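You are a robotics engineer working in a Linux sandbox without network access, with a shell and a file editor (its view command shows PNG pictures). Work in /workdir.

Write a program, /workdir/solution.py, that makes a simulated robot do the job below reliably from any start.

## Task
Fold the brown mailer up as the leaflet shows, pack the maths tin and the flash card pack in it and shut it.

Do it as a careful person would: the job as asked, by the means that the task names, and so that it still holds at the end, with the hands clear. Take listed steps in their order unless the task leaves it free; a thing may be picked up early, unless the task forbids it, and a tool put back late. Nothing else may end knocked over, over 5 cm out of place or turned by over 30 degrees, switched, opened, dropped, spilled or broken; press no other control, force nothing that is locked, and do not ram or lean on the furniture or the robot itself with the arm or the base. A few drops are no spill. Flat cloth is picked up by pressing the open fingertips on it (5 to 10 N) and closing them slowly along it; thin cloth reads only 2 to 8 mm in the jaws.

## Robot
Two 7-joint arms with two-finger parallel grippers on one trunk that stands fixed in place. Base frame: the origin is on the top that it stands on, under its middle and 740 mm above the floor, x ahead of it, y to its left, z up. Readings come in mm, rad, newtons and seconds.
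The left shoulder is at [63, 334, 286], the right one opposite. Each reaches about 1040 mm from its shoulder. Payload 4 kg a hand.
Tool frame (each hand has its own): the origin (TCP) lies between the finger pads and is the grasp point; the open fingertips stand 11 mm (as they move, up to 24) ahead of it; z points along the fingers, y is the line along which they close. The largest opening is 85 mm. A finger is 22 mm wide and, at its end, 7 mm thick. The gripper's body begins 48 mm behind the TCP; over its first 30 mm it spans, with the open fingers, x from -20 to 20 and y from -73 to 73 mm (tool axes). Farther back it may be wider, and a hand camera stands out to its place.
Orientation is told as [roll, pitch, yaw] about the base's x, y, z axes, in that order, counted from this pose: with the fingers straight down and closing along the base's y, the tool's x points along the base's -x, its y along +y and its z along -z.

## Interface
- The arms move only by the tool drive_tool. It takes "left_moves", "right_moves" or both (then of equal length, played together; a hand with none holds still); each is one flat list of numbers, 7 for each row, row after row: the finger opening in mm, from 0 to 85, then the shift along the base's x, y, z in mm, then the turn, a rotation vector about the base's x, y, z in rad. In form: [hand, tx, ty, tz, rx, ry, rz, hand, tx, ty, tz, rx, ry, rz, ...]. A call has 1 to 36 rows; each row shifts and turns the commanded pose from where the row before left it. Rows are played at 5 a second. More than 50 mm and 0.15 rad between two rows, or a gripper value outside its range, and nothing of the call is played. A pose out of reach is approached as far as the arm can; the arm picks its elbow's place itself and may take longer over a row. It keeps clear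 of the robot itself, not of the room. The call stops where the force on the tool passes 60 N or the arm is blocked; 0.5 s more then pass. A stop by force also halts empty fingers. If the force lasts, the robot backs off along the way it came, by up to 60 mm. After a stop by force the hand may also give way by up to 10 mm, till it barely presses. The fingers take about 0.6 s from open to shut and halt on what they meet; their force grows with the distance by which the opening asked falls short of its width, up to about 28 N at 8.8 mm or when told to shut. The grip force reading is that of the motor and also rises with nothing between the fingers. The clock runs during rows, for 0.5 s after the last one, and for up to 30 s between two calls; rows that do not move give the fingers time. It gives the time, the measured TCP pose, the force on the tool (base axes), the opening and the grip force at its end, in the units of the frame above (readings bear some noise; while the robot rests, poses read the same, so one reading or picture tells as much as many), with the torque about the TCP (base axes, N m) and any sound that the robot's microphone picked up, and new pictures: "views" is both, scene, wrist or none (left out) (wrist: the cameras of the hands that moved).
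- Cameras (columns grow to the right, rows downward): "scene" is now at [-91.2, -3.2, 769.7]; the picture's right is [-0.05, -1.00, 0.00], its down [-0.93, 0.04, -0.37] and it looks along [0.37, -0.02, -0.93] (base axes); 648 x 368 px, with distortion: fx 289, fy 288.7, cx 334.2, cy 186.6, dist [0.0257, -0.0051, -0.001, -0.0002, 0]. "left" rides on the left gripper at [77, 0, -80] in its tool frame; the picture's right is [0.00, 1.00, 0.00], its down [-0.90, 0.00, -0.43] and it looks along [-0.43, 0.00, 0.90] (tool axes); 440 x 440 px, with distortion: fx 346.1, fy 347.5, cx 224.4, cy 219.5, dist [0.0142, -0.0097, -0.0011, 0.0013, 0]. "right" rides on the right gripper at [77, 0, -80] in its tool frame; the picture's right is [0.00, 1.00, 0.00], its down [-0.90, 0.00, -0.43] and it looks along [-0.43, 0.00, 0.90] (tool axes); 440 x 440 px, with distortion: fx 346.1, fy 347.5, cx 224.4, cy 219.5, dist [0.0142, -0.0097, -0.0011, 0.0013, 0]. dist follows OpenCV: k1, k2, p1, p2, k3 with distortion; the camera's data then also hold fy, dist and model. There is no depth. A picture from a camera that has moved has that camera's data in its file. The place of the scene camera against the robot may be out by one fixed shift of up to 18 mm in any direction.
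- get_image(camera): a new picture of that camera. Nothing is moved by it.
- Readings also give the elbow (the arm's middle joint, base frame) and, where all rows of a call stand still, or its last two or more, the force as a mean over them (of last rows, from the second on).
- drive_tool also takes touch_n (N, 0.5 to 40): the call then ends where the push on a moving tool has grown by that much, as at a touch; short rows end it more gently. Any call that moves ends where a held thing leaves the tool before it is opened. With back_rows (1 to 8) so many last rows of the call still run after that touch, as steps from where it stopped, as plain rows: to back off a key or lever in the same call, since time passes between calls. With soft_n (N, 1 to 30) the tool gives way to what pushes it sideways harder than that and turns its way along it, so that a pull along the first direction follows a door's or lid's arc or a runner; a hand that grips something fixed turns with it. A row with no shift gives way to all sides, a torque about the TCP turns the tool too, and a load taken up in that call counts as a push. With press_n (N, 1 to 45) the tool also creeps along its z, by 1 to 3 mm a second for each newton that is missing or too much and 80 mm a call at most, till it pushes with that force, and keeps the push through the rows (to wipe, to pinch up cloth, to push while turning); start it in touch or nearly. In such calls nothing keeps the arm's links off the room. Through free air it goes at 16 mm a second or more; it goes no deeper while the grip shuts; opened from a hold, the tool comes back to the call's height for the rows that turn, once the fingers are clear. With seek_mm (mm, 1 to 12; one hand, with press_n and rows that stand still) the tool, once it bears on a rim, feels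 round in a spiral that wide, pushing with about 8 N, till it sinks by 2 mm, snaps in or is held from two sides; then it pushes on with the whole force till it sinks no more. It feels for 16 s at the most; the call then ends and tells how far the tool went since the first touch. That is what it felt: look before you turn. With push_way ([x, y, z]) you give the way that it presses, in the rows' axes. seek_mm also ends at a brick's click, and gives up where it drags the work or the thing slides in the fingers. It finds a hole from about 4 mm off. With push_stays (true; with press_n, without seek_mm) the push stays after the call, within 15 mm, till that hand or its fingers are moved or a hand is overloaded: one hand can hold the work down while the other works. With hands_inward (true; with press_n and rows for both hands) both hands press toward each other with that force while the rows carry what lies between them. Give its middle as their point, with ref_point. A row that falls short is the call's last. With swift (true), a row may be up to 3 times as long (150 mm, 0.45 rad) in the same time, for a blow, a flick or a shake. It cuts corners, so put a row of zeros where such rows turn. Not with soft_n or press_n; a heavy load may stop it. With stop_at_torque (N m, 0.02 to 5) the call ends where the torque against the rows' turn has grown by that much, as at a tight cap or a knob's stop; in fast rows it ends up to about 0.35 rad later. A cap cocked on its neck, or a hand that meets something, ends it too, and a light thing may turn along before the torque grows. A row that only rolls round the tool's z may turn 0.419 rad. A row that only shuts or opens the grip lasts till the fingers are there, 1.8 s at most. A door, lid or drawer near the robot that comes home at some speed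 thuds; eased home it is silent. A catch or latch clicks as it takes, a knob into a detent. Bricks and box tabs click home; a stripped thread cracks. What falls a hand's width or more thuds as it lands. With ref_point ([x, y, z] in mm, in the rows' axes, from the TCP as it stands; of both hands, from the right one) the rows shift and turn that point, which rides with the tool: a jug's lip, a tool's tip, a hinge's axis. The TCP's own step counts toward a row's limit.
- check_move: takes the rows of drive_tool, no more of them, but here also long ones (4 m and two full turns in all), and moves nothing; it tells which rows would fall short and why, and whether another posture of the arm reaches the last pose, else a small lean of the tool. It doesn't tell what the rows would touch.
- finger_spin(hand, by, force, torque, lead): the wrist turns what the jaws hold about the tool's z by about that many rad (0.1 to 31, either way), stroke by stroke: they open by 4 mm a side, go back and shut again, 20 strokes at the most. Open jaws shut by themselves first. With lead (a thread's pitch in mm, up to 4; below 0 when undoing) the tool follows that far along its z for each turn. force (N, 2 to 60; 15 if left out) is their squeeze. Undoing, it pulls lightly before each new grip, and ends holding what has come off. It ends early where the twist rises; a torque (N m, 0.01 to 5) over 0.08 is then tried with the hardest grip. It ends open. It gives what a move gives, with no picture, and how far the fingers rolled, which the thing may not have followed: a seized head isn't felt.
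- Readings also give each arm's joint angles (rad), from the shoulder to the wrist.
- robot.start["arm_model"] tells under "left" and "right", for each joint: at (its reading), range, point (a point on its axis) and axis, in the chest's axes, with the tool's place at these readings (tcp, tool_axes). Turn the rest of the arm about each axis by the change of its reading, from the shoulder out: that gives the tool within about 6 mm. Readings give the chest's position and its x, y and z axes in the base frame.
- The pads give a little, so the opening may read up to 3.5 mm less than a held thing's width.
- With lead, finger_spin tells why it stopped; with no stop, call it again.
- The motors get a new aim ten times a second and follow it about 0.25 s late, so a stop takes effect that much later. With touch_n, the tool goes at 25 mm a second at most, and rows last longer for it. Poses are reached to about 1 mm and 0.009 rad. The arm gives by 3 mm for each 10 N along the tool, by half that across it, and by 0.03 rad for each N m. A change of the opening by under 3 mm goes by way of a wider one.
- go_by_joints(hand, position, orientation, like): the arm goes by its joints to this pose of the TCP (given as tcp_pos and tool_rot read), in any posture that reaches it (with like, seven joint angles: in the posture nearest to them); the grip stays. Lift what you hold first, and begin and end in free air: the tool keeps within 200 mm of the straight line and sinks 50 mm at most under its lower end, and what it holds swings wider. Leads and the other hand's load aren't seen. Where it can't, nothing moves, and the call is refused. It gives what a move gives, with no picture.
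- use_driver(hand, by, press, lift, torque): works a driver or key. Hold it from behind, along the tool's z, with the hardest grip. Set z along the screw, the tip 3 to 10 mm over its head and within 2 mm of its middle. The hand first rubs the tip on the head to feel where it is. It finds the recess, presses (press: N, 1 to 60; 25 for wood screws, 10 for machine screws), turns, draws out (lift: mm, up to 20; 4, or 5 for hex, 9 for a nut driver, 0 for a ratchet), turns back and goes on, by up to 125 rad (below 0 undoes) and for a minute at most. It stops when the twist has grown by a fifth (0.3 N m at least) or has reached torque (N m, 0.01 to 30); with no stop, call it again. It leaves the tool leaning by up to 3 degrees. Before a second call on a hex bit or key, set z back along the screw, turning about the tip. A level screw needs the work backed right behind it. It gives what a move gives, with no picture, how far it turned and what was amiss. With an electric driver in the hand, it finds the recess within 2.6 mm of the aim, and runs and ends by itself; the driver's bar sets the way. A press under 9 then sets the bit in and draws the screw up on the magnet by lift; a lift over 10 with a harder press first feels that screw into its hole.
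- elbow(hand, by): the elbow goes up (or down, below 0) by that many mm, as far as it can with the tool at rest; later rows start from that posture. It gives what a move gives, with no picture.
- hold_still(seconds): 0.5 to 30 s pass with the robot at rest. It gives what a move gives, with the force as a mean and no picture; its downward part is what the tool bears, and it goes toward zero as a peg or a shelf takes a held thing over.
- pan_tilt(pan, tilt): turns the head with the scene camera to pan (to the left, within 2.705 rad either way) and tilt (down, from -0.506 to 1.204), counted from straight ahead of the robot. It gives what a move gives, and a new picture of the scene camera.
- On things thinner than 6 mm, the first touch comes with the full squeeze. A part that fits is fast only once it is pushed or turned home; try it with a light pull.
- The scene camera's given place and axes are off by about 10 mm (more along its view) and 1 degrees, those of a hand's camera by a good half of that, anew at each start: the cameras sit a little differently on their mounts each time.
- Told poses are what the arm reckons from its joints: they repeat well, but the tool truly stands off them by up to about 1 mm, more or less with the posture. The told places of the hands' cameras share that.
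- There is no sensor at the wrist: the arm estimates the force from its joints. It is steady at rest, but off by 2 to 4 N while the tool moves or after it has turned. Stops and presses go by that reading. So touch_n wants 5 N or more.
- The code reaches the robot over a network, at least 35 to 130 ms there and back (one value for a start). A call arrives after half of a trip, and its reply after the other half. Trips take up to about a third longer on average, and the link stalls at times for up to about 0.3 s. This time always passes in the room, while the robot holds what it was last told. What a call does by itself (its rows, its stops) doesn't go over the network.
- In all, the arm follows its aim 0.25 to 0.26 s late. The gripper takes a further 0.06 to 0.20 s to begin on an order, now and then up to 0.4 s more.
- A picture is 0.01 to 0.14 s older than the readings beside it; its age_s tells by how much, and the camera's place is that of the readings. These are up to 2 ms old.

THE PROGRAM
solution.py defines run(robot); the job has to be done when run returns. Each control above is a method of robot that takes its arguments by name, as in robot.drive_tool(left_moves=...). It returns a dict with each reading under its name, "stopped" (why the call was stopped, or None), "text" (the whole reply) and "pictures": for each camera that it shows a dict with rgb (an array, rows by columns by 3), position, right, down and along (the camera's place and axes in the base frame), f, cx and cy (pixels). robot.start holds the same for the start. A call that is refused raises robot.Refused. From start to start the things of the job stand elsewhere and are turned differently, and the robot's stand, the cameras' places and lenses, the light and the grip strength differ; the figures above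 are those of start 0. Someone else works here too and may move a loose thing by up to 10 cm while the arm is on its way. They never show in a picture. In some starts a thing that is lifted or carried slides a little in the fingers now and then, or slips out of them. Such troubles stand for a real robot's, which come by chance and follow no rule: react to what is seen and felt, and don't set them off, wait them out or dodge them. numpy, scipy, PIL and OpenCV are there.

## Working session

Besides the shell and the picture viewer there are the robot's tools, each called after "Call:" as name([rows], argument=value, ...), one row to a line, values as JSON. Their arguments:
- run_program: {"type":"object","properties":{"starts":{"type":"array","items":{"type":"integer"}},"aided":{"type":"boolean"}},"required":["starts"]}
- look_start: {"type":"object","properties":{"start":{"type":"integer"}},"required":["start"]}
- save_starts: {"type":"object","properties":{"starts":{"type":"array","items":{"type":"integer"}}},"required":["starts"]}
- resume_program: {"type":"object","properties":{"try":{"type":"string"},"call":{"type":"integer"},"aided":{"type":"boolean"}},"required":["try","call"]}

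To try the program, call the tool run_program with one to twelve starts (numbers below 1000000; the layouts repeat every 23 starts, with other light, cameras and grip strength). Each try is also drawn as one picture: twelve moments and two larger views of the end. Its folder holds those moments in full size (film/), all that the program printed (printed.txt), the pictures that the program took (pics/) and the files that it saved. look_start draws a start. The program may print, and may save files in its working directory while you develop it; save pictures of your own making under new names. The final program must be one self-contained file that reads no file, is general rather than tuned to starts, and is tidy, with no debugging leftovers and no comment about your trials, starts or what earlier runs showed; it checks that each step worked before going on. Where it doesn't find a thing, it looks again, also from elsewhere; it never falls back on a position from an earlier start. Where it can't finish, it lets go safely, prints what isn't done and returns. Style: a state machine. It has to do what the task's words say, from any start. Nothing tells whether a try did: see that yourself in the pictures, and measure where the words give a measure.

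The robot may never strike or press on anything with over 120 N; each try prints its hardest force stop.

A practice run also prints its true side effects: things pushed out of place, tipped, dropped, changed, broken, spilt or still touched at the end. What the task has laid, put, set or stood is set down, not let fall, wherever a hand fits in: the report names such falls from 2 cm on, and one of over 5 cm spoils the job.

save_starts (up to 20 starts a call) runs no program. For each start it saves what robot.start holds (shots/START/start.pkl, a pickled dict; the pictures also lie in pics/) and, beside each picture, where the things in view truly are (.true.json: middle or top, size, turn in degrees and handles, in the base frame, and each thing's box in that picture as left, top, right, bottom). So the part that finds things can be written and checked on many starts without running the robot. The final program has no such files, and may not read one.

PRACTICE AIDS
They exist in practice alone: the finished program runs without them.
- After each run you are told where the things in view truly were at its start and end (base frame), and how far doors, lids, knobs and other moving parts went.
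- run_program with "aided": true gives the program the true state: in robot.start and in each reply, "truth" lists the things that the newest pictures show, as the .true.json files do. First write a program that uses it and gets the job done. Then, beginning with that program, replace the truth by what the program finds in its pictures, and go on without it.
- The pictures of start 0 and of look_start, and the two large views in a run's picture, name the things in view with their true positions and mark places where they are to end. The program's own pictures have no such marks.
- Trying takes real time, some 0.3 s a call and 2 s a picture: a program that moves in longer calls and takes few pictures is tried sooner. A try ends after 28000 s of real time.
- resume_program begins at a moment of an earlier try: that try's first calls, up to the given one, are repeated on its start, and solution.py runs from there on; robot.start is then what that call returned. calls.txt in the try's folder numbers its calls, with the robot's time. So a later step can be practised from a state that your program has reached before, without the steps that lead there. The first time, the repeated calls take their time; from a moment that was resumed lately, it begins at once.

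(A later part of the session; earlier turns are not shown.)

View /workdir/pics/ends.png

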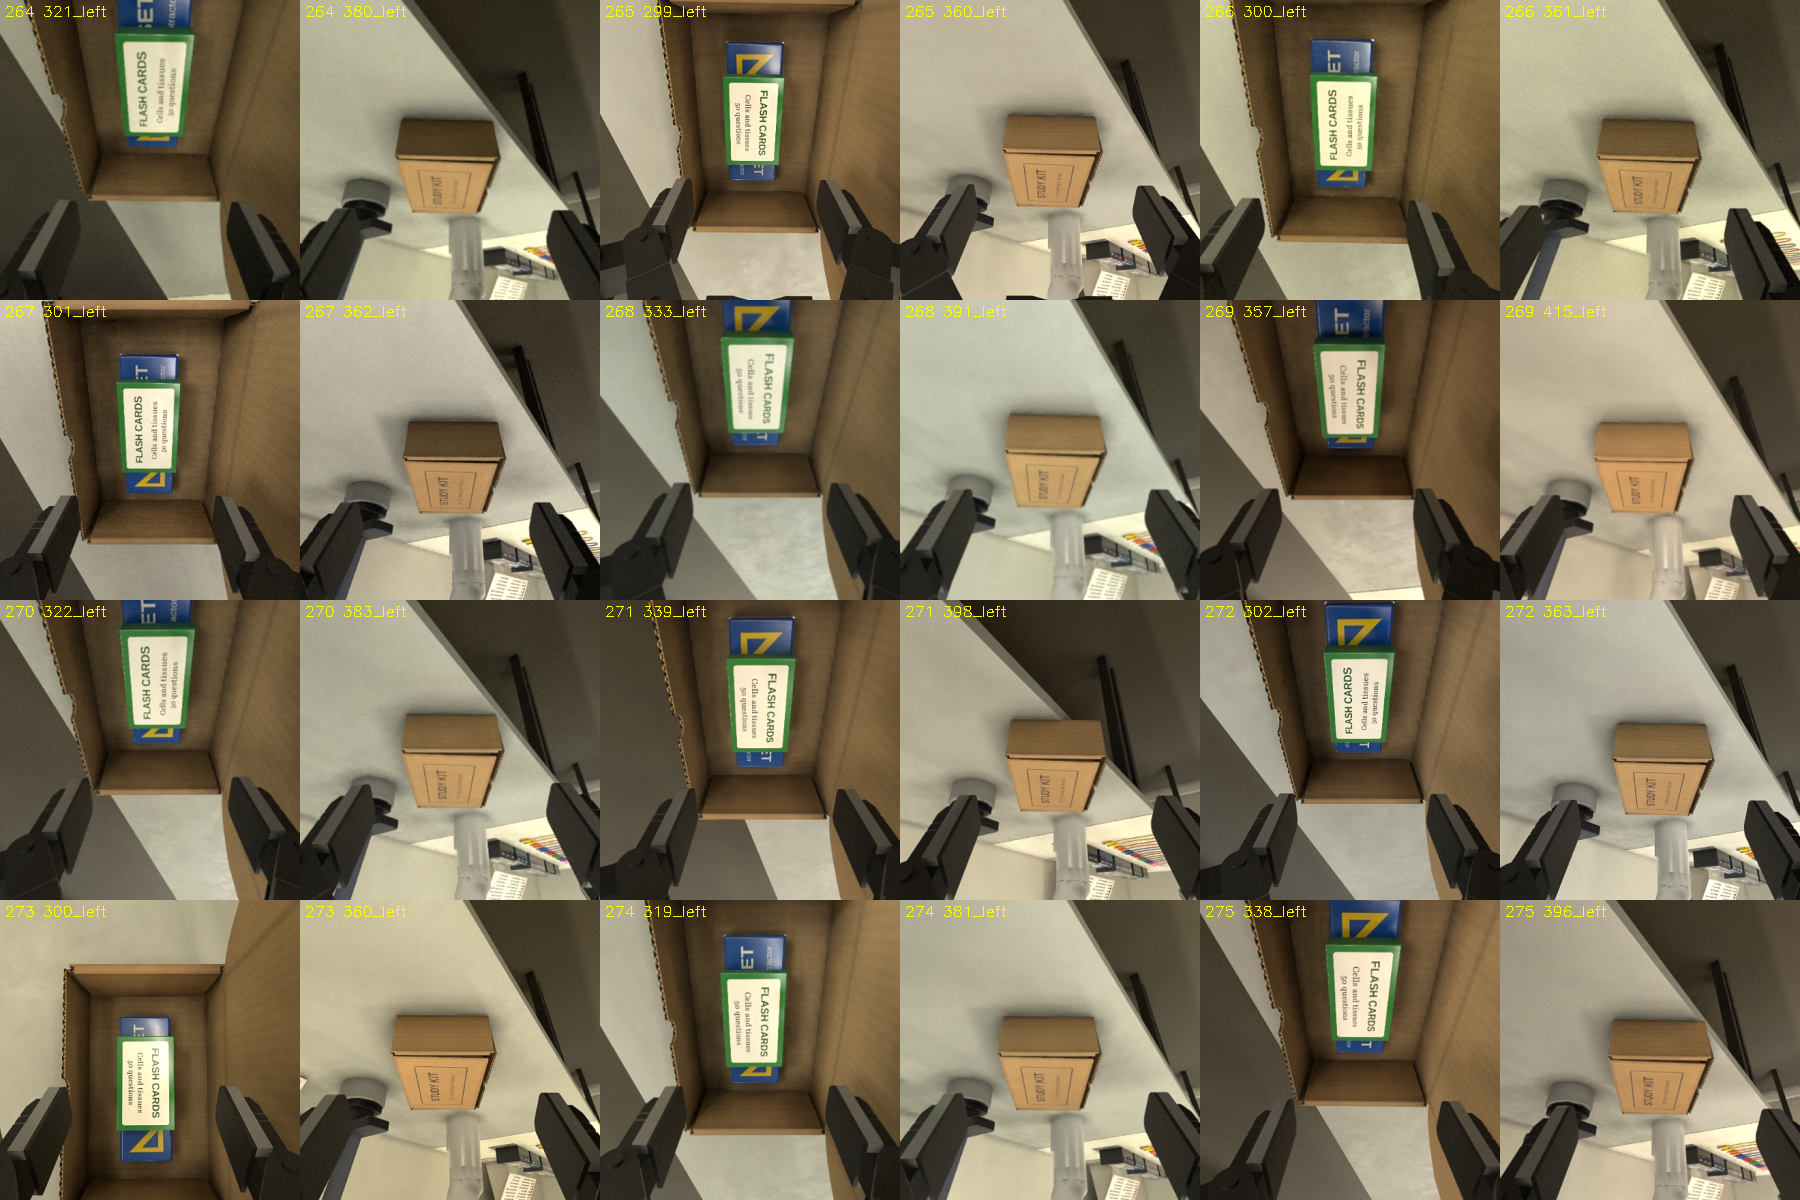

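Call:
run_program(starts=[253,254,255,256,257,258,259,260,261,262,263])

```text
start 253: the program ran to its end; ended at 666 s after 351 calls; force stops 0; side effects: none; picture: runs/100_start253/film.png
truly, at the start (base frame, mm): brown mailer middle [183.0, -128.0, 2.0], turned 122.0 degrees; maths tin middle [247.0, -449.0, 9.0], turned -152.0 degrees; brown mailer inside top [179.0, -130.0, 3.0], turned 122.0 degrees; flash card pack middle [71.0, 168.0, 9.0], turned 109.0 degrees; brown mailer front wall middle [266.0, -76.0, 2.0], turned to 0.0 degrees (shut 90.0, open 0.0); brown mailer right front ear middle [193.0, 38.0, 2.0], turned to -0.0 degrees (shut 90.0, open 0.0); brown mailer left front ear middle [336.0, -191.0, 2.0], turned to -0.0 degrees (shut 90.0, open 0.0); brown mailer right outer wall middle [109.0, -9.0, 2.0], turned to 0.0 degrees (shut 90.0, open 0.0); brown mailer left outer wall middle [257.0, -247.0, 2.0], turned to 0.0 degrees (shut 90.0, open 0.0); brown mailer right wall top middle [90.0, 20.0, 2.0], turned to 0.0 degrees (shut 90.0, open 0.0); brown mailer left wall top middle [275.0, -276.0, 2.0], turned to 0.0 degrees (shut 90.0, open 0.0); brown mailer left inner wall middle [293.0, -305.0, 2.0], turned to 0.0 degrees (shut 90.0, open 0.0); brown mailer right inner wall middle [72.0, 50.0, 2.0], turned to 0.0 degrees (shut 90.0, open 0.0); brown mailer back wall middle [99.0, -180.0, 2.0], turned to -0.0 degrees (shut 90.0, open 0.0); brown mailer right back ear middle [29.0, -65.0, 2.0], turned to 0.0 degrees (shut 90.0, open 0.0); brown mailer left back ear middle [172.0, -293.0, 2.0], turned to 0.0 degrees (shut 90.0, open 0.0)
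truly, at the end (base frame, mm): brown mailer middle [228.0, 2.0, 2.0], turned 53.0 degrees; brown mailer right wall top middle [291.0, 87.0, 64.0], turned to 92.7 degrees (shut 90.0, open 0.0); brown mailer right outer wall middle [293.0, 90.0, 33.0], turned to 89.6 degrees (shut 90.0, open 0.0); brown mailer right front ear middle [322.0, 63.0, 34.0], turned to 89.5 degrees (shut 90.0, open 0.0); brown mailer right lid wing middle [282.0, 76.0, 44.0], turned to 103.2 degrees (shut 90.0, open 0.0); brown mailer right inner wall middle [289.0, 84.0, 33.0], turned to 86.6 degrees (shut 90.0, open 0.0); brown mailer tuck flap middle [278.0, -35.0, 40.0], turned to 88.7 degrees (shut 90.0, open 0.0); brown mailer front wall middle [284.0, -39.0, 33.0], turned to 85.1 degrees (shut 90.0, open 0.0); brown mailer left front ear middle [197.0, -105.0, 34.0], turned to 89.5 degrees (shut 90.0, open 0.0); brown mailer left wall top middle [165.0, -82.0, 64.0], turned to 93.1 degrees (shut 90.0, open 0.0); brown mailer lid middle [225.0, 4.0, 66.0], turned to 89.7 degrees (shut 90.0, open 0.0); brown mailer left lid wing middle [172.0, -71.0, 43.0], turned to 101.7 degrees (shut 90.0, open 0.0); brown mailer left inner wall middle [167.0, -79.0, 33.0], turned to 86.2 degrees (shut 90.0, open 0.0); brown mailer left outer wall middle [163.0, -85.0, 33.0], turned to 89.6 degrees (shut 90.0, open 0.0); brown mailer back wall middle [174.0, 43.0, 33.0], turned to 88.5 degrees (shut 90.0, open 0.0)
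truly, parts that move: brown mailer front wall turns from 90 (shut) to 0 (open) degrees: 0 at the start, 0 to 89.8 on the way, 85.1 at the end; brown mailer right front ear turns from 90 (shut) to 0 (open) degrees: -0 at the start, -0 to 151.6 on the way, 89.5 at the end; brown mailer left front ear turns from 90 (shut) to 0 (open) degrees: -0 at the start, -0 to 151.6 on the way, 89.5 at the end; brown mailer right outer wall turns from 90 (shut) to 0 (open) degrees: 0 at the start, 0 to 90.4 on the way, 89.6 at the end; brown mailer left outer wall turns from 90 (shut) to 0 (open) degrees: 0 at the start, 0 to 90.4 on the way, 89.6 at the end; brown mailer right wall top turns from 90 (shut) to 0 (open) degrees: 0 at the start, 0 to 97.7 on the way, 92.7 at the end; brown mailer left wall top turns from 90 (shut) to 0 (open) degrees: 0 at the start, 0 to 99.2 on the way, 93.1 at the end; brown mailer left inner wall turns from 90 (shut) to 0 (open) degrees: 0 at the start, 0 to 109.6 on the way, 86.2 at the end
The mailer is folded, packed and shut.

start 254: the program ran to its end; ended at 640 s after 335 calls; force stops 0; side effects: none; picture: runs/100_start254/film.png
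truly, at the start (base frame, mm): brown mailer middle [222.0, -74.0, 2.0], turned 107.0 degrees; maths tin middle [261.0, -404.0, 9.0], turned -168.0 degrees; brown mailer inside top [218.0, -75.0, 3.0], turned 107.0 degrees; flash card pack middle [247.0, 367.0, 9.0], turned 128.0 degrees; brown mailer left inner wall middle [282.0, -274.0, 2.0], turned to 0.0 degrees (shut 90.0, open 0.0); brown mailer left front ear middle [353.0, -175.0, 2.0], turned to -0.0 degrees (shut 90.0, open 0.0); brown mailer left wall top middle [272.0, -241.0, 2.0], turned to 0.0 degrees (shut 90.0, open 0.0); brown mailer left outer wall middle [262.0, -208.0, 2.0], turned to 0.0 degrees (shut 90.0, open 0.0); brown mailer front wall middle [315.0, -46.0, 2.0], turned to 0.0 degrees (shut 90.0, open 0.0); brown mailer right front ear middle [275.0, 83.0, 2.0], turned to -0.0 degrees (shut 90.0, open 0.0); brown mailer left back ear middle [168.0, -231.0, 2.0], turned to 0.0 degrees (shut 90.0, open 0.0)
truly, at the end (base frame, mm): brown mailer middle [227.0, 4.0, 2.0], turned 54.0 degrees; brown mailer right wall top middle [288.0, 90.0, 65.0], turned to 87.4 degrees (shut 90.0, open 0.0); brown mailer right outer wall middle [290.0, 92.0, 33.0], turned to 89.6 degrees (shut 90.0, open 0.0); brown mailer right front ear middle [320.0, 67.0, 34.0], turned to 89.5 degrees (shut 90.0, open 0.0); brown mailer right inner wall middle [286.0, 87.0, 34.0], turned to 92.0 degrees (shut 90.0, open 0.0); brown mailer right lid wing middle [280.0, 79.0, 42.0], turned to 103.2 degrees (shut 90.0, open 0.0); brown mailer front wall middle [283.0, -36.0, 33.0], turned to 84.7 degrees (shut 90.0, open 0.0); brown mailer tuck flap middle [278.0, -33.0, 37.0], turned to 89.0 degrees (shut 90.0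, open 0.0); brown mailer left front ear middle [197.0, -104.0, 34.0], turned to 89.5 degrees (shut 90.0, open 0.0); brown mailer left wall top middle [165.0, -81.0, 65.0], turned to 90.1 degrees (shut 90.0, open 0.0); brown mailer lid middle [225.0, 5.0, 65.0], turned to 89.9 degrees (shut 90.0, open 0.0); brown mailer left lid wing middle [173.0, -71.0, 42.0], turned to 101.5 degrees (shut 90.0, open 0.0); brown mailer left outer wall middle [163.0, -84.0, 33.0], turned to 89.5 degrees (shut 90.0, open 0.0); brown mailer back wall middle [173.0, 43.0, 33.0], turned to 89.7 degrees (shut 90.0, open 0.0)
truly, parts that move: brown mailer left inner wall turns from 90 (shut) to 0 (open) degrees: 0 at the start, 0 to 110.4 on the way, 89.2 at the end; brown mailer left front ear turns from 90 (shut) to 0 (open) degrees: -0 at the start, -0 to 152.4 on the way, 89.5 at the end; brown mailer left wall top turns from 90 (shut) to 0 (open) degrees: 0 at the start, 0 to 99.1 on the way, 90.1 at the end; brown mailer left outer wall turns from 90 (shut) to 0 (open) degrees: 0 at the start, 0 to 90.4 on the way, 89.5 at the end; brown mailer front wall turns from 90 (shut) to 0 (open) degrees: 0 at the start, 0 to 90 on the way, 84.7 at the end; brown mailer right front ear turns from 90 (shut) to 0 (open) degrees: -0 at the start, -0 to 152.1 on the way, 89.5 at the end; brown mailer left back ear turns from 90 (shut) to 0 (open) degrees: 0 at the start, -0.4 to 144.6 on the way, 89.6 at the end; brown mailer right outer wall turns from 90 (shut) to 0 (open) degrees: 0 at the start, 0 to 90.4 on the way, 89.6 at the end
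The mailer is folded, packed and shut.

start 255: the program ran to its end; ended at 734 s after 368 calls; force stops 0; side effects: none; picture: runs/100_start255/film.png
truly, at the start (base frame, mm): brown mailer middle [272.0, 168.0, 2.0], turned 78.0 degrees; maths tin middle [133.0, -154.0, 9.0], turned 113.0 degrees; brown mailer inside top [268.0, 169.0, 3.0], turned 78.0 degrees; flash card pack middle [221.0, 508.0, 9.0], turned 16.0 degrees; brown mailer left front ear middle [339.0, 16.0, 2.0], turned to -0.0 degrees (shut 90.0, open 0.0); brown mailer front wall middle [368.0, 148.0, 2.0], turned to 0.0 degrees (shut 90.0, open 0.0); brown mailer left outer wall middle [243.0, 31.0, 2.0], turned to 0.0 degrees (shut 90.0, open 0.0); brown mailer left wall top middle [236.0, -3.0, 2.0], turned to 0.0 degrees (shut 90.0, open 0.0); brown mailer left inner wall middle [229.0, -37.0, 2.0], turned to 0.0 degrees (shut 90.0, open 0.0); brown mailer right inner wall middle [315.0, 373.0, 2.0], turned to 0.0 degrees (shut 90.0, open 0.0); brown mailer right wall top middle [308.0, 339.0, 2.0], turned to 0.0 degrees (shut 90.0, open 0.0); brown mailer left back ear middle [150.0, 56.0, 2.0], turned to 0.0 degrees (shut 90.0, open 0.0); brown mailer right front ear middle [394.0, 280.0, 2.0], turned to -0.0 degrees (shut 90.0, open 0.0); brown mailer back wall middle [176.0, 188.0, 2.0], turned to -0.0 degrees (shut 90.0, open 0.0); brown mailer right outer wall middle [301.0, 305.0, 2.0], turned to 0.0 degrees (shut 90.0, open 0.0); brown mailer right back ear middle [205.0, 320.0, 2.0], turned to 0.0 degrees (shut 90.0, open 0.0)
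truly, at the end (base frame, mm): brown mailer middle [237.0, -1.0, 2.0], turned 54.0 degrees; brown mailer right wall top middle [299.0, 84.0, 65.0], turned to 90.1 degrees (shut 90.0, open 0.0); brown mailer right outer wall middle [301.0, 86.0, 33.0], turned to 89.5 degrees (shut 90.0, open 0.0); brown mailer right inner wall middle [297.0, 80.0, 34.0], turned to 89.3 degrees (shut 90.0, open 0.0); brown mailer right lid wing middle [290.0, 73.0, 43.0], turned to 103.2 degrees (shut 90.0, open 0.0); brown mailer right front ear middle [331.0, 60.0, 34.0], turned to 89.5 degrees (shut 90.0, open 0.0); brown mailer front wall middle [293.0, -42.0, 33.0], turned to 84.9 degrees (shut 90.0, open 0.0); brown mailer tuck flap middle [288.0, -38.0, 39.0], turned to 88.0 degrees (shut 90.0, open 0.0); brown mailer left front ear middle [206.0, -109.0, 34.0], turned to 89.5 degrees (shut 90.0, open 0.0); brown mailer left wall top middle [175.0, -86.0, 64.0], turned to 91.9 degrees (shut 90.0, open 0.0); brown mailer left lid wing middle [181.0, -75.0, 43.0], turned to 101.2 degrees (shut 90.0, open 0.0); brown mailer lid middle [234.0, 1.0, 66.0], turned to 90.5 degrees (shut 90.0, open 0.0); brown mailer left inner wall middle [177.0, -83.0, 33.0], turned to 87.5 degrees (shut 90.0, open 0.0); brown mailer left outer wall middle [173.0, -89.0, 33.0], turned to 89.5 degrees (shut 90.0, open 0.0); brown mailer back wall middle [183.0, 39.0, 33.0], turned to 88.3 degrees (shut 90.0, open 0.0)
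truly, parts that move: brown mailer left front ear turns from 90 (shut) to 0 (open) degrees: -0 at the start, -0 to 151.2 on the way, 89.5 at the end; brown mailer front wall turns from 90 (shut) to 0 (open) degrees: 0 at the start, 0 to 90 on the way, 84.9 at the end; brown mailer left outer wall turns from 90 (shut) to 0 (open) degrees: 0 at the start, 0 to 90.4 on the way, 89.5 at the end; brown mailer left wall top turns from 90 (shut) to 0 (open) degrees: 0 at the start, 0 to 98.6 on the way, 91.9 at the end; brown mailer left inner wall turns from 90 (shut) to 0 (open) degrees: 0 at the start, 0 to 109.5 on the way, 87.5 at the end; brown mailer right inner wall turns from 90 (shut) to 0 (open) degrees: 0 at the start, 0 to 109.4 on the way, 89.3 at the end; brown mailer right wall top turns from 90 (shut) to 0 (open) degrees: 0 at the start, 0 to 95.6 on the way, 90.1 at the end; brown mailer left back ear turns from 90 (shut) to 0 (open) degrees: 0 at the start, 0 to 147 on the way, 89.6 at the end
Could not make room: the maths tin is not under the hand
The mailer is folded, packed and shut.

start 256: the program ran to its end; ended at 646 s after 350 calls; force stops 0; side effects: none; picture: runs/100_start256/film.png
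truly, at the start (base frame, mm): brown mailer middle [257.0, 50.0, 2.0], turned 107.0 degrees; maths tin middle [205.0, -326.0, 9.0], turned -59.0 degrees; brown mailer inside top [253.0, 49.0, 3.0], turned 107.0 degrees; flash card pack middle [205.0, 343.0, 9.0], turned 14.0 degrees; brown mailer right front ear middle [310.0, 207.0, 2.0], turned to -0.0 degrees (shut 90.0, open 0.0); brown mailer left front ear middle [389.0, -50.0, 2.0], turned to -0.0 degrees (shut 90.0, open 0.0); brown mailer front wall middle [350.0, 79.0, 2.0], turned to 0.0 degrees (shut 90.0, open 0.0); brown mailer left inner wall middle [318.0, -150.0, 2.0], turned to 0.0 degrees (shut 90.0, open 0.0); brown mailer left wall top middle [308.0, -117.0, 2.0], turned to 0.0 degrees (shut 90.0, open 0.0); brown mailer left outer wall middle [298.0, -84.0, 2.0], turned to 0.0 degrees (shut 90.0, open 0.0); brown mailer right outer wall middle [216.0, 184.0, 2.0], turned to 0.0 degrees (shut 90.0, open 0.0); brown mailer right wall top middle [205.0, 217.0, 2.0], turned to 0.0 degrees (shut 90.0, open 0.0); brown mailer right inner wall middle [195.0, 250.0, 2.0], turned to 0.0 degrees (shut 90.0, open 0.0); brown mailer left back ear middle [204.0, -107.0, 2.0], turned to 0.0 degrees (shut 90.0, open 0.0); brown mailer right back ear middle [125.0, 150.0, 2.0], turned to 0.0 degrees (shut 90.0, open 0.0); brown mailer back wall middle [163.0, 21.0, 2.0], turned to -0.0 degrees (shut 90.0, open 0.0)
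truly, at the end (base frame, mm): brown mailer middle [224.0, 4.0, 2.0], turned 53.0 degrees; brown mailer right wall top middle [287.0, 89.0, 64.0], turned to 91.7 degrees (shut 90.0, open 0.0); brown mailer right outer wall middle [289.0, 91.0, 33.0], turned to 89.6 degrees (shut 90.0, open 0.0); brown mailer right front ear middle [318.0, 65.0, 34.0], turned to 89.5 degrees (shut 90.0, open 0.0); brown mailer right lid wing middle [279.0, 78.0, 44.0], turned to 103.2 degrees (shut 90.0, open 0.0); brown mailer right inner wall middle [285.0, 86.0, 33.0], turned to 87.7 degrees (shut 90.0, open 0.0); brown mailer tuck flap middle [275.0, -34.0, 40.0], turned to 89.4 degrees (shut 90.0, open 0.0); brown mailer front wall middle [280.0, -37.0, 33.0], turned to 84.9 degrees (shut 90.0, open 0.0); brown mailer left front ear middle [193.0, -104.0, 34.0], turned to 89.5 degrees (shut 90.0, open 0.0); brown mailer left wall top middle [161.0, -80.0, 64.0], turned to 92.3 degrees (shut 90.0, open 0.0); brown mailer lid middle [222.0, 6.0, 67.0], turned to 89.1 degrees (shut 90.0, open 0.0); brown mailer left lid wing middle [169.0, -70.0, 43.0], turned to 101.6 degrees (shut 90.0, open 0.0); brown mailer left inner wall middle [164.0, -77.0, 33.0], turned to 87.1 degrees (shut 90.0, open 0.0); brown mailer left outer wall middle [159.0, -83.0, 33.0], turned to 89.6 degrees (shut 90.0, open 0.0); brown mailer back wall middle [170.0, 44.0, 33.0], turned to 89.2 degrees (shut 90.0, open 0.0)
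truly, parts that move: brown mailer right front ear turns from 90 (shut) to 0 (open) degrees: -0 at the start, -0 to 150.5 on the way, 89.5 at the end; brown mailer left front ear turns from 90 (shut) to 0 (open) degrees: -0 at the start, -0 to 152.7 on the way, 89.5 at the end; brown mailer front wall turns from 90 (shut) to 0 (open) degrees: 0 at the start, 0 to 90 on the way, 84.9 at the end; brown mailer left inner wall turns from 90 (shut) to 0 (open) degrees: 0 at the start, 0 to 101.6 on the way, 87.1 at the end; brown mailer left wall top turns from 90 (shut) to 0 (open) degrees: 0 at the start, 0 to 99.2 on the way, 92.3 at the end; brown mailer left outer wall turns from 90 (shut) to 0 (open) degrees: 0 at the start, 0 to 90.4 on the way, 89.6 at the end; brown mailer right outer wall turns from 90 (shut) to 0 (open) degrees: 0 at the start, 0 to 90.4 on the way, 89.6 at the end; brown mailer right wall top turns from 90 (shut) to 0 (open) degrees: 0 at the start, 0 to 97.2 on the way, 91.7 at the end
The mailer is folded, packed and shut.

start 257: the program ran to its end; ended at 652 s after 350 calls; force stops 0; side effects: none; picture: runs/100_start257/film.png
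truly, at the start (base frame, mm): brown mailer middle [196.0, -13.0, 2.0], turned 78.0 degrees; maths tin middle [194.0, -336.0, 9.0], turned -101.0 degrees; brown mailer inside top [192.0, -12.0, 3.0], turned 78.0 degrees; flash card pack middle [193.0, 400.0, 9.0], turned -164.0 degrees; brown mailer right front ear middle [319.0, 99.0, 2.0], turned to -0.0 degrees (shut 90.0, open 0.0); brown mailer right inner wall middle [240.0, 192.0, 2.0], turned to 0.0 degrees (shut 90.0, open 0.0); brown mailer left front ear middle [263.0, -165.0, 2.0], turned to -0.0 degrees (shut 90.0, open 0.0); brown mailer right wall top middle [232.0, 158.0, 2.0], turned to 0.0 degrees (shut 90.0, open 0.0); brown mailer front wall middle [292.0, -33.0, 2.0], turned to 0.0 degrees (shut 90.0, open 0.0); brown mailer right outer wall middle [225.0, 124.0, 2.0], turned to 0.0 degrees (shut 90.0, open 0.0); brown mailer left outer wall middle [167.0, -150.0, 2.0], turned to 0.0 degrees (shut 90.0, open 0.0); brown mailer left wall top middle [160.0, -184.0, 2.0], turned to 0.0 degrees (shut 90.0, open 0.0); brown mailer left inner wall middle [153.0, -218.0, 2.0], turned to 0.0 degrees (shut 90.0, open 0.0); brown mailer right back ear middle [129.0, 139.0, 2.0], turned to 0.0 degrees (shut 90.0, open 0.0)
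truly, at the end (base frame, mm): brown mailer middle [230.0, 4.0, 2.0], turned 53.0 degrees; brown mailer right wall top middle [293.0, 88.0, 65.0], turned to 90.9 degrees (shut 90.0, open 0.0); brown mailer right outer wall middle [295.0, 91.0, 33.0], turned to 89.5 degrees (shut 90.0, open 0.0); brown mailer right inner wall middle [291.0, 85.0, 33.0], turned to 88.5 degrees (shut 90.0, open 0.0); brown mailer right lid wing middle [284.0, 78.0, 43.0], turned to 103.2 degrees (shut 90.0, open 0.0); brown mailer right front ear middle [325.0, 65.0, 34.0], turned to 89.5 degrees (shut 90.0, open 0.0); brown mailer front wall middle [285.0, -38.0, 33.0], turned to 84.9 degrees (shut 90.0, open 0.0); brown mailer tuck flap middle [280.0, -34.0, 39.0], turned to 88.0 degrees (shut 90.0, open 0.0); brown mailer left front ear middle [198.0, -104.0, 34.0], turned to 89.5 degrees (shut 90.0, open 0.0); brown mailer left wall top middle [167.0, -80.0, 64.0], turned to 91.8 degrees (shut 90.0, open 0.0); brown mailer lid middle [227.0, 6.0, 66.0], turned to 90.5 degrees (shut 90.0, open 0.0); brown mailer left lid wing middle [173.0, -69.0, 43.0], turned to 101.6 degrees (shut 90.0, open 0.0); brown mailer left inner wall middle [169.0, -77.0, 33.0], turned to 87.5 degrees (shut 90.0, open 0.0); brown mailer left outer wall middle [165.0, -83.0, 33.0], turned to 89.5 degrees (shut 90.0, open 0.0); brown mailer back wall middle [176.0, 44.0, 33.0], turned to 88.1 degrees (shut 90.0, open 0.0)
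truly, parts that move: brown mailer right front ear turns from 90 (shut) to 0 (open) degrees: -0 at the start, -0 to 148.2 on the way, 89.5 at the end; brown mailer right inner wall turns from 90 (shut) to 0 (open) degrees: 0 at the start, 0 to 109.2 on the way, 88.5 at the end; brown mailer left front ear turns from 90 (shut) to 0 (open) degrees: -0 at the start, -0 to 151.6 on the way, 89.5 at the end; brown mailer right wall top turns from 90 (shut) to 0 (open) degrees: 0 at the start, 0 to 95.3 on the way, 90.9 at the end; brown mailer front wall turns from 90 (shut) to 0 (open) degrees: 0 at the start, 0 to 90 on the way, 84.9 at the end; brown mailer right outer wall turns from 90 (shut) to 0 (open) degrees: 0 at the start, 0 to 90.4 on the way, 89.5 at the end; brown mailer left outer wall turns from 90 (shut) to 0 (open) degrees: 0 at the start, 0 to 90.4 on the way, 89.5 at the end; brown mailer left wall top turns from 90 (shut) to 0 (open) degrees: 0 at the start, 0 to 99 on the way, 91.8 at the end
The mailer is folded, packed and shut.

start 258: the program ran to its end; ended at 635 s after 334 calls; force stops 0; side effects: none; picture: runs/100_start258/film.png
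truly, at the start (base frame, mm): brown mailer middle [256.0, 94.0, 2.0], turned 65.0 degrees; maths tin middle [249.0, -200.0, 9.0], turned -146.0 degrees; brown mailer inside top [253.0, 96.0, 3.0], turned 65.0 degrees; flash card pack middle [255.0, 473.0, 9.0], turned -67.0 degrees; brown mailer front wall middle [345.0, 52.0, 2.0], turned to 0.0 degrees (shut 90.0, open 0.0); brown mailer right front ear middle [402.0, 175.0, 2.0], turned to -0.0 degrees (shut 90.0, open 0.0); brown mailer left front ear middle [286.0, -69.0, 2.0], turned to -0.0 degrees (shut 90.0, open 0.0); brown mailer right outer wall middle [316.0, 221.0, 2.0], turned to 0.0 degrees (shut 90.0, open 0.0); brown mailer left outer wall middle [196.0, -32.0, 2.0], turned to 0.0 degrees (shut 90.0, open 0.0); brown mailer right wall top middle [331.0, 252.0, 2.0], turned to 0.0 degrees (shut 90.0, open 0.0); brown mailer left wall top middle [181.0, -64.0, 2.0], turned to 0.0 degrees (shut 90.0, open 0.0); brown mailer back wall middle [168.0, 136.0, 2.0], turned to -0.0 degrees (shut 90.0, open 0.0); brown mailer right inner wall middle [346.0, 283.0, 2.0], turned to 0.0 degrees (shut 90.0, open 0.0); brown mailer left inner wall middle [167.0, -95.0, 2.0], turned to 0.0 degrees (shut 90.0, open 0.0); brown mailer right back ear middle [227.0, 258.0, 2.0], turned to 0.0 degrees (shut 90.0, open 0.0); brown mailer left back ear middle [111.0, 14.0, 2.0], turned to 0.0 degrees (shut 90.0, open 0.0)
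truly, at the end (base frame, mm): brown mailer middle [240.0, 0.0, 2.0], turned 54.0 degrees; brown mailer right wall top middle [303.0, 85.0, 65.0], turned to 88.5 degrees (shut 90.0, open 0.0); brown mailer right outer wall middle [304.0, 88.0, 33.0], turned to 89.5 degrees (shut 90.0, open 0.0); brown mailer right lid wing middle [293.0, 76.0, 44.0], turned to 103.1 degrees (shut 90.0, open 0.0); brown mailer right inner wall middle [300.0, 82.0, 34.0], turned to 90.9 degrees (shut 90.0, open 0.0); brown mailer right front ear middle [334.0, 62.0, 34.0], turned to 89.5 degrees (shut 90.0, open 0.0); brown mailer tuck flap middle [290.0, -36.0, 41.0], turned to 87.4 degrees (shut 90.0, open 0.0); brown mailer front wall middle [296.0, -41.0, 33.0], turned to 84.6 degrees (shut 90.0, open 0.0); brown mailer left front ear middle [210.0, -108.0, 34.0], turned to 89.5 degrees (shut 90.0, open 0.0); brown mailer left wall top middle [178.0, -84.0, 65.0], turned to 89.6 degrees (shut 90.0, open 0.0); brown mailer lid middle [237.0, 3.0, 67.0], turned to 90.8 degrees (shut 90.0, open 0.0); brown mailer left lid wing middle [184.0, -73.0, 43.0], turned to 101.1 degrees (shut 90.0, open 0.0); brown mailer left outer wall middle [176.0, -87.0, 33.0], turned to 89.5 degrees (shut 90.0, open 0.0); brown mailer back wall middle [185.0, 41.0, 33.0], turned to 87.4 degrees (shut 90.0, open 0.0)
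truly, parts that move: brown mailer front wall turns from 90 (shut) to 0 (open) degrees: 0 at the start, 0 to 90 on the way, 84.6 at the end; brown mailer right front ear turns from 90 (shut) to 0 (open) degrees: -0 at the start, -0 to 153.7 on the way, 89.5 at the end; brown mailer left front ear turns from 90 (shut) to 0 (open) degrees: -0 at the start, -0 to 150.6 on the way, 89.5 at the end; brown mailer right outer wall turns from 90 (shut) to 0 (open) degrees: 0 at the start, 0 to 90.5 on the way, 89.5 at the end; brown mailer left outer wall turns from 90 (shut) to 0 (open) degrees: 0 at the start, 0 to 90.4 on the way, 89.5 at the end; brown mailer right wall top turns from 90 (shut) to 0 (open) degrees: 0 at the start, 0 to 92 on the way, 88.5 at the end; brown mailer left wall top turns from 90 (shut) to 0 (open) degrees: 0 at the start, 0 to 97.7 on the way, 89.6 at the end; brown mailer back wall turns from 90 (shut) to 0 (open) degrees: -0 at the start, -0 to 134.5 on the way, 87.4 at the end
The mailer is folded, packed and shut.

start 259: the program ran to its end; ended at 668 s after 336 calls; force stops 0; side effects: none; picture: runs/100_start259/film.png
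truly, at the start (base frame, mm): brown mailer middle [211.0, 50.0, 2.0], turned 96.0 degrees; maths tin middle [217.0, -380.0, 9.0], turned 85.0 degrees; brown mailer inside top [207.0, 49.0, 3.0], turned 96.0 degrees; flash card pack middle [216.0, 397.0, 9.0], turned -144.0 degrees; brown mailer left front ear middle [320.0, -75.0, 2.0], turned to -0.0 degrees (shut 90.0, open 0.0); brown mailer left inner wall middle [231.0, -158.0, 2.0], turned to 0.0 degrees (shut 90.0, open 0.0); brown mailer left wall top middle [228.0, -124.0, 2.0], turned to 0.0 degrees (shut 90.0, open 0.0); brown mailer left outer wall middle [225.0, -90.0, 2.0], turned to 0.0 degrees (shut 90.0, open 0.0); brown mailer front wall middle [308.0, 59.0, 2.0], turned to 0.0 degrees (shut 90.0, open 0.0); brown mailer left back ear middle [128.0, -94.0, 2.0], turned to 0.0 degrees (shut 90.0, open 0.0); brown mailer right front ear middle [294.0, 193.0, 2.0], turned to -0.0 degrees (shut 90.0, open 0.0)
truly, at the end (base frame, mm): brown mailer middle [228.0, 2.0, 2.0], turned 54.0 degrees; brown mailer right wall top middle [290.0, 87.0, 65.0], turned to 88.7 degrees (shut 90.0, open 0.0); brown mailer right outer wall middle [292.0, 90.0, 33.0], turned to 89.5 degrees (shut 90.0, open 0.0); brown mailer right front ear middle [322.0, 63.0, 34.0], turned to 89.5 degrees (shut 90.0, open 0.0); brown mailer right inner wall middle [288.0, 84.0, 34.0], turned to 90.6 degrees (shut 90.0, open 0.0); brown mailer right lid wing middle [282.0, 76.0, 43.0], turned to 103.2 degrees (shut 90.0, open 0.0); brown mailer tuck flap middle [279.0, -35.0, 40.0], turned to 89.4 degrees (shut 90.0, open 0.0); brown mailer front wall middle [284.0, -39.0, 33.0], turned to 84.6 degrees (shut 90.0, open 0.0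); brown mailer left front ear middle [197.0, -106.0, 34.0], turned to 89.5 degrees (shut 90.0, open 0.0); brown mailer left wall top middle [165.0, -82.0, 65.0], turned to 89.4 degrees (shut 90.0, open 0.0); brown mailer lid middle [226.0, 4.0, 66.0], turned to 89.2 degrees (shut 90.0, open 0.0); brown mailer left lid wing middle [173.0, -72.0, 43.0], turned to 101.5 degrees (shut 90.0, open 0.0); brown mailer left outer wall middle [163.0, -85.0, 33.0], turned to 89.5 degrees (shut 90.0, open 0.0); brown mailer back wall middle [174.0, 42.0, 33.0], turned to 89.4 degrees (shut 90.0, open 0.0)
truly, parts that move: brown mailer left front ear turns from 90 (shut) to 0 (open) degrees: -0 at the start, -0 to 152.2 on the way, 89.5 at the end; brown mailer left inner wall turns from 90 (shut) to 0 (open) degrees: 0 at the start, 0 to 107.7 on the way, 89.9 at the end; brown mailer left wall top turns from 90 (shut) to 0 (open) degrees: 0 at the start, 0 to 99 on the way, 89.4 at the end; brown mailer left outer wall turns from 90 (shut) to 0 (open) degrees: 0 at the start, 0 to 90.4 on the way, 89.5 at the end; brown mailer front wall turns from 90 (shut) to 0 (open) degrees: 0 at the start, 0 to 90.5 on the way, 84.6 at the end; brown mailer left back ear turns from 90 (shut) to 0 (open) degrees: 0 at the start, 0 to 145 on the way, 89.6 at the end; brown mailer right front ear turns from 90 (shut) to 0 (open) degrees: -0 at the start, -0 to 152.5 on the way, 89.5 at the end; brown mailer right outer wall turns from 90 (shut) to 0 (open) degrees: 0 at the start, 0 to 90.1 on the way, 89.5 at the end
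The mailer is folded, packed and shut.

start 260: the program ran to its end; ended at 642 s after 331 calls; force stops 0; side effects: none; picture: runs/100_start260/film.png
truly, at the start (base frame, mm): brown mailer middle [158.0, 3.0, 2.0], turned 106.0 degrees; maths tin middle [240.0, -347.0, 9.0], turned 147.0 degrees; brown mailer inside top [154.0, 2.0, 3.0], turned 106.0 degrees; flash card pack middle [207.0, 407.0, 9.0], turned -49.0 degrees; brown mailer left front ear middle [289.0, -99.0, 2.0], turned to -0.0 degrees (shut 90.0, open 0.0); brown mailer left inner wall middle [217.0, -198.0, 2.0], turned to 0.0 degrees (shut 90.0, open 0.0); brown mailer left wall top middle [207.0, -165.0, 2.0], turned to 0.0 degrees (shut 90.0, open 0.0); brown mailer left outer wall middle [197.0, -131.0, 2.0], turned to 0.0 degrees (shut 90.0, open 0.0); brown mailer right front ear middle [213.0, 160.0, 2.0], turned to -0.0 degrees (shut 90.0, open 0.0)
truly, at the end (base frame, mm): brown mailer middle [232.0, 1.0, 2.0], turned 54.0 degrees; brown mailer right wall top middle [294.0, 85.0, 65.0], turned to 90.0 degrees (shut 90.0, open 0.0); brown mailer right outer wall middle [296.0, 88.0, 33.0], turned to 89.5 degrees (shut 90.0, open 0.0); brown mailer right inner wall middle [292.0, 82.0, 34.0], turned to 89.3 degrees (shut 90.0, open 0.0); brown mailer right lid wing middle [286.0, 75.0, 43.0], turned to 103.2 degrees (shut 90.0, open 0.0); brown mailer right front ear middle [326.0, 62.0, 34.0], turned to 89.5 degrees (shut 90.0, open 0.0); brown mailer tuck flap middle [283.0, -37.0, 40.0], turned to 88.8 degrees (shut 90.0, open 0.0); brown mailer front wall middle [288.0, -40.0, 33.0], turned to 85.1 degrees (shut 90.0, open 0.0); brown mailer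 left front ear middle [201.0, -107.0, 34.0], turned to 89.5 degrees (shut 90.0, open 0.0); brown mailer left wall top middle [170.0, -84.0, 64.0], turned to 93.4 degrees (shut 90.0, open 0.0); brown mailer lid middle [230.0, 2.0, 66.0], turned to 89.8 degrees (shut 90.0, open 0.0); brown mailer left lid wing middle [177.0, -73.0, 43.0], turned to 101.5 degrees (shut 90.0, open 0.0); brown mailer left inner wall middle [172.0, -81.0, 33.0], turned to 86.0 degrees (shut 90.0, open 0.0); brown mailer left outer wall middle [168.0, -87.0, 33.0], turned to 89.6 degrees (shut 90.0, open 0.0); brown mailer back wall middle [178.0, 40.0, 33.0], turned to 88.7 degrees (shut 90.0, open 0.0)
truly, parts that move: brown mailer left front ear turns from 90 (shut) to 0 (open) degrees: -0 at the start, -0 to 150.2 on the way, 89.5 at the end; brown mailer left inner wall turns from 90 (shut) to 0 (open) degrees: 0 at the start, 0 to 109 on the way, 86 at the end; brown mailer left wall top turns from 90 (shut) to 0 (open) degrees: 0 at the start, 0 to 98.3 on the way, 93.4 at the end; brown mailer left outer wall turns from 90 (shut) to 0 (open) degrees: 0 at the start, 0 to 90.4 on the way, 89.6 at the end; brown mailer right front ear turns from 90 (shut) to 0 (open) degrees: -0 at the start, -0 to 150.3 on the way, 89.5 at the end; brown mailer front wall turns from 90 (shut) to 0 (open) degrees: 0 at the start, 0 to 90.1 on the way, 85.1 at the end; brown mailer right outer wall turns from 90 (shut) to 0 (open) degrees: 0 at the start, 0 to 90.1 on the way, 89.5 at the end; brown mailer right wall top turns from 90 (shut) to 0 (open) degrees: 0 at the start, 0 to 97.7 on the way, 90 at the end
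The mailer is folded, packed and shut.

start 261: the program ran to its end; ended at 686 s after 368 calls; force stops 0; side effects: none; picture: runs/100_start261/film.png
truly, at the start (base frame, mm): brown mailer middle [257.0, -74.0, 2.0], turned 87.0 degrees; maths tin middle [307.0, -410.0, 9.0], turned 103.0 degrees; brown mailer inside top [253.0, -74.0, 3.0], turned 87.0 degrees; flash card pack middle [168.0, 232.0, 9.0], turned 145.0 degrees; brown mailer left front ear middle [346.0, -214.0, 2.0], turned to -0.0 degrees (shut 90.0, open 0.0); brown mailer left inner wall middle [245.0, -283.0, 2.0], turned to 0.0 degrees (shut 90.0, open 0.0); brown mailer right front ear middle [362.0, 55.0, 2.0], turned to -0.0 degrees (shut 90.0, open 0.0); brown mailer left wall top middle [247.0, -249.0, 2.0], turned to 0.0 degrees (shut 90.0, open 0.0); brown mailer left outer wall middle [249.0, -214.0, 2.0], turned to 0.0 degrees (shut 90.0, open 0.0); brown mailer front wall middle [355.0, -80.0, 2.0], turned to 0.0 degrees (shut 90.0, open 0.0); brown mailer right wall top middle [268.0, 100.0, 2.0], turned to 0.0 degrees (shut 90.0, open 0.0); brown mailer right inner wall middle [270.0, 135.0, 2.0], turned to 0.0 degrees (shut 90.0, open 0.0); brown mailer right outer wall middle [266.0, 66.0, 2.0], turned to 0.0 degrees (shut 90.0, open 0.0); brown mailer left back ear middle [153.0, -203.0, 2.0], turned to 0.0 degrees (shut 90.0, open 0.0)
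truly, at the end (base frame, mm): brown mailer middle [233.0, 5.0, 2.0], turned 55.0 degrees; brown mailer right wall top middle [293.0, 91.0, 64.0], turned to 91.0 degrees (shut 90.0, open 0.0); brown mailer right outer wall middle [295.0, 94.0, 33.0], turned to 89.5 degrees (shut 90.0, open 0.0); brown mailer right front ear middle [326.0, 69.0, 34.0], turned to 89.5 degrees (shut 90.0, open 0.0); brown mailer right lid wing middle [285.0, 80.0, 44.0], turned to 103.2 degrees (shut 90.0, open 0.0); brown mailer right inner wall middle [291.0, 88.0, 33.0], turned to 88.3 degrees (shut 90.0, open 0.0); brown mailer tuck flap middle [285.0, -31.0, 40.0], turned to 89.2 degrees (shut 90.0, open 0.0); brown mailer front wall middle [290.0, -35.0, 33.0], turned to 84.8 degrees (shut 90.0, open 0.0); brown mailer left front ear middle [206.0, -104.0, 34.0], turned to 89.5 degrees (shut 90.0, open 0.0); brown mailer left wall top middle [173.0, -81.0, 64.0], turned to 91.0 degrees (shut 90.0, open 0.0); brown mailer lid middle [231.0, 6.0, 67.0], turned to 89.3 degrees (shut 90.0, open 0.0); brown mailer left lid wing middle [180.0, -71.0, 43.0], turned to 101.4 degrees (shut 90.0, open 0.0); brown mailer left inner wall middle [176.0, -78.0, 33.0], turned to 88.3 degrees (shut 90.0, open 0.0); brown mailer left outer wall middle [171.0, -84.0, 33.0], turned to 89.5 degrees (shut 90.0, open 0.0); brown mailer back wall middle [178.0, 43.0, 33.0], turned to 89.0 degrees (shut 90.0, open 0.0)
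truly, parts that move: brown mailer left front ear turns from 90 (shut) to 0 (open) degrees: -0 at the start, -0 to 151.1 on the way, 89.5 at the end; brown mailer left inner wall turns from 90 (shut) to 0 (open) degrees: 0 at the start, 0 to 109.3 on the way, 88.3 at the end; brown mailer right front ear turns from 90 (shut) to 0 (open) degrees: -0 at the start, -0 to 152.2 on the way, 89.5 at the end; brown mailer left wall top turns from 90 (shut) to 0 (open) degrees: 0 at the start, -0.1 to 99.2 on the way, 91 at the end; brown mailer left outer wall turns from 90 (shut) to 0 (open) degrees: 0 at the start, 0 to 90.4 on the way, 89.5 at the end; brown mailer front wall turns from 90 (shut) to 0 (open) degrees: 0 at the start, 0 to 90.1 on the way, 84.8 at the end; brown mailer right wall top turns from 90 (shut) to 0 (open) degrees: 0 at the start, 0 to 95.6 on the way, 91 at the end; brown mailer right inner wall turns from 90 (shut) to 0 (open) degrees: 0 at the start, 0 to 109.4 on the way, 88.3 at the end
Could not pack the maths tin: stopped in row 15 (right hand): the held thing left the tool; the commanded pose is now the measured one
The mailer is folded, packed and shut.

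start 262: the program ran to its end; ended at 704 s after 367 calls; force stops 0; side effects: none; picture: runs/100_start262/film.png
truly, at the start (base frame, mm): brown mailer middle [167.0, -82.0, 2.0], turned 101.0 degrees; maths tin middle [177.0, -522.0, 9.0], turned 64.0 degrees; brown mailer inside top [163.0, -82.0, 3.0], turned 101.0 degrees; flash card pack middle [74.0, 208.0, 9.0], turned -142.0 degrees; brown mailer front wall middle [263.0, -63.0, 2.0], turned to 0.0 degrees (shut 90.0, open 0.0); brown mailer left front ear middle [288.0, -195.0, 2.0], turned to -0.0 degrees (shut 90.0, open 0.0)
truly, at the end (base frame, mm): brown mailer middle [219.0, 3.0, 2.0], turned 54.0 degrees; brown mailer right wall top middle [281.0, 88.0, 64.0], turned to 92.7 degrees (shut 90.0, open 0.0); brown mailer right outer wall middle [283.0, 91.0, 33.0], turned to 89.6 degrees (shut 90.0, open 0.0); brown mailer right front ear middle [312.0, 65.0, 34.0], turned to 89.5 degrees (shut 90.0, open 0.0); brown mailer right lid wing middle [273.0, 77.0, 44.0], turned to 103.2 degrees (shut 90.0, open 0.0); brown mailer right inner wall middle [278.0, 85.0, 33.0], turned to 86.7 degrees (shut 90.0, open 0.0); brown mailer tuck flap middle [270.0, -34.0, 41.0], turned to 89.9 degrees (shut 90.0, open 0.0); brown mailer front wall middle [275.0, -37.0, 33.0], turned to 85.1 degrees (shut 90.0, open 0.0); brown mailer left front ear middle [189.0, -105.0, 34.0], turned to 89.5 degrees (shut 90.0, open 0.0); brown mailer left wall top middle [158.0, -82.0, 64.0], turned to 93.3 degrees (shut 90.0, open 0.0); brown mailer lid middle [217.0, 4.0, 67.0], turned to 88.6 degrees (shut 90.0, open 0.0); brown mailer left lid wing middle [165.0, -72.0, 44.0], turned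 to 101.2 degrees (shut 90.0, open 0.0); brown mailer left inner wall middle [160.0, -79.0, 33.0], turned to 86.0 degrees (shut 90.0, open 0.0); brown mailer left outer wall middle [156.0, -85.0, 33.0], turned to 89.6 degrees (shut 90.0, open 0.0); brown mailer back wall middle [165.0, 42.0, 33.0], turned to 89.3 degrees (shut 90.0, open 0.0)
truly, parts that move: brown mailer front wall turns from 90 (shut) to 0 (open) degrees: 0 at the start, 0 to 90.3 on the way, 85.1 at the end; brown mailer left front ear turns from 90 (shut) to 0 (open) degrees: -0 at the start, -0 to 152.7 on the way, 89.5 at the end; brown mailer right front ear turns from 90 (shut) to 0 (open) degrees: -0 at the start, -0 to 151.1 on the way, 89.5 at the end; brown mailer right outer wall turns from 90 (shut) to 0 (open) degrees: 0 at the start, 0 to 90 on the way, 89.6 at the end; brown mailer right wall top turns from 90 (shut) to 0 (open) degrees: 0 at the start, 0 to 97.4 on the way, 92.7 at the end; brown mailer right inner wall turns from 90 (shut) to 0 (open) degrees: 0 at the start, 0 to 108.4 on the way, 86.7 at the end; brown mailer back wall turns from 90 (shut) to 0 (open) degrees: -0 at the start, -0 to 134.4 on the way, 89.3 at the end; brown mailer right back ear turns from 90 (shut) to 0 (open) degrees: 0 at the start, -0.4 to 145.4 on the way, 89.6 at the end
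Could not pack the maths tin: the maths tin is not under the hand
The mailer is folded, packed and shut.

start 263: the program ran to its end; ended at 754 s after 369 calls; force stops 0; side effects: none; picture: runs/100_start263/film.png
truly, at the start (base frame, mm): brown mailer middle [147.0, 118.0, 2.0], turned 81.0 degrees; maths tin middle [7.0, -119.0, 9.0], turned 150.0 degrees; brown mailer inside top [143.0, 119.0, 3.0], turned 81.0 degrees; flash card pack middle [218.0, 460.0, 9.0], turned -151.0 degrees; brown mailer left front ear middle [221.0, -31.0, 2.0], turned to -0.0 degrees (shut 90.0, open 0.0); brown mailer front wall middle [244.0, 102.0, 2.0], turned to 0.0 degrees (shut 90.0, open 0.0); brown mailer left outer wall middle [125.0, -20.0, 2.0], turned to 0.0 degrees (shut 90.0, open 0.0); brown mailer right front ear middle [265.0, 235.0, 2.0], turned to -0.0 degrees (shut 90.0, open 0.0); brown mailer left wall top middle [119.0, -55.0, 2.0], turned to 0.0 degrees (shut 90.0, open 0.0); brown mailer left inner wall middle [113.0, -89.0, 2.0], turned to 0.0 degrees (shut 90.0, open 0.0); brown mailer right outer wall middle [170.0, 256.0, 2.0], turned to 0.0 degrees (shut 90.0, open 0.0); brown mailer right wall top middle [176.0, 290.0, 2.0], turned to 0.0 degrees (shut 90.0, open 0.0); brown mailer back wall middle [51.0, 134.0, 2.0], turned to -0.0 degrees (shut 90.0, open 0.0)
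truly, at the end (base frame, mm): brown mailer middle [236.0, 1.0, 2.0], turned 53.0 degrees; brown mailer right wall top middle [298.0, 85.0, 65.0], turned to 89.1 degrees (shut 90.0, open 0.0); brown mailer right outer wall middle [300.0, 88.0, 33.0], turned to 89.5 degrees (shut 90.0, open 0.0); brown mailer right lid wing middle [290.0, 75.0, 43.0], turned to 103.2 degrees (shut 90.0, open 0.0); brown mailer right inner wall middle [296.0, 82.0, 34.0], turned to 90.3 degrees (shut 90.0, open 0.0); brown mailer right front ear middle [330.0, 62.0, 34.0], turned to 89.5 degrees (shut 90.0, open 0.0); brown mailer tuck flap middle [286.0, -37.0, 40.0], turned to 88.9 degrees (shut 90.0, open 0.0); brown mailer front wall middle [291.0, -41.0, 33.0], turned to 84.8 degrees (shut 90.0, open 0.0); brown mailer left front ear middle [205.0, -107.0, 34.0], turned to 89.5 degrees (shut 90.0, open 0.0); brown mailer left wall top middle [173.0, -84.0, 64.0], turned to 91.3 degrees (shut 90.0, open 0.0); brown mailer lid middle [233.0, 2.0, 66.0], turned to 89.6 degrees (shut 90.0, open 0.0); brown mailer left lid wing middle [180.0, -73.0, 43.0], turned to 101.4 degrees (shut 90.0, open 0.0); brown mailer left inner wall middle [175.0, -81.0, 33.0], turned to 88.0 degrees (shut 90.0, open 0.0); brown mailer left outer wall middle [171.0, -87.0, 33.0], turned to 89.5 degrees (shut 90.0, open 0.0); brown mailer back wall middle [182.0, 41.0, 33.0], turned to 88.7 degrees (shut 90.0, open 0.0)
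truly, parts that move: brown mailer left front ear turns from 90 (shut) to 0 (open) degrees: -0 at the start, -0 to 151.6 on the way, 89.5 at the end; brown mailer front wall turns from 90 (shut) to 0 (open) degrees: 0 at the start, 0 to 89.9 on the way, 84.8 at the end; brown mailer left outer wall turns from 90 (shut) to 0 (open) degrees: 0 at the start, -0.2 to 90.4 on the way, 89.5 at the end; brown mailer right front ear turns from 90 (shut) to 0 (open) degrees: -0 at the start, -0 to 152.6 on the way, 89.5 at the end; brown mailer left wall top turns from 90 (shut) to 0 (open) degrees: 0 at the start, 0 to 99.2 on the way, 91.3 at the end; brown mailer left inner wall turns from 90 (shut) to 0 (open) degrees: 0 at the start, 0 to 104.5 on the way, 88 at the end; brown mailer right outer wall turns from 90 (shut) to 0 (open) degrees: 0 at the start, 0 to 90.4 on the way, 89.5 at the end; brown mailer right wall top turns from 90 (shut) to 0 (open) degrees: 0 at the start, 0 to 94.2 on the way, 89.1 at the end
Could not pack the maths tin: the maths tin is not under the hand
The mailer is folded, packed and shut.
```

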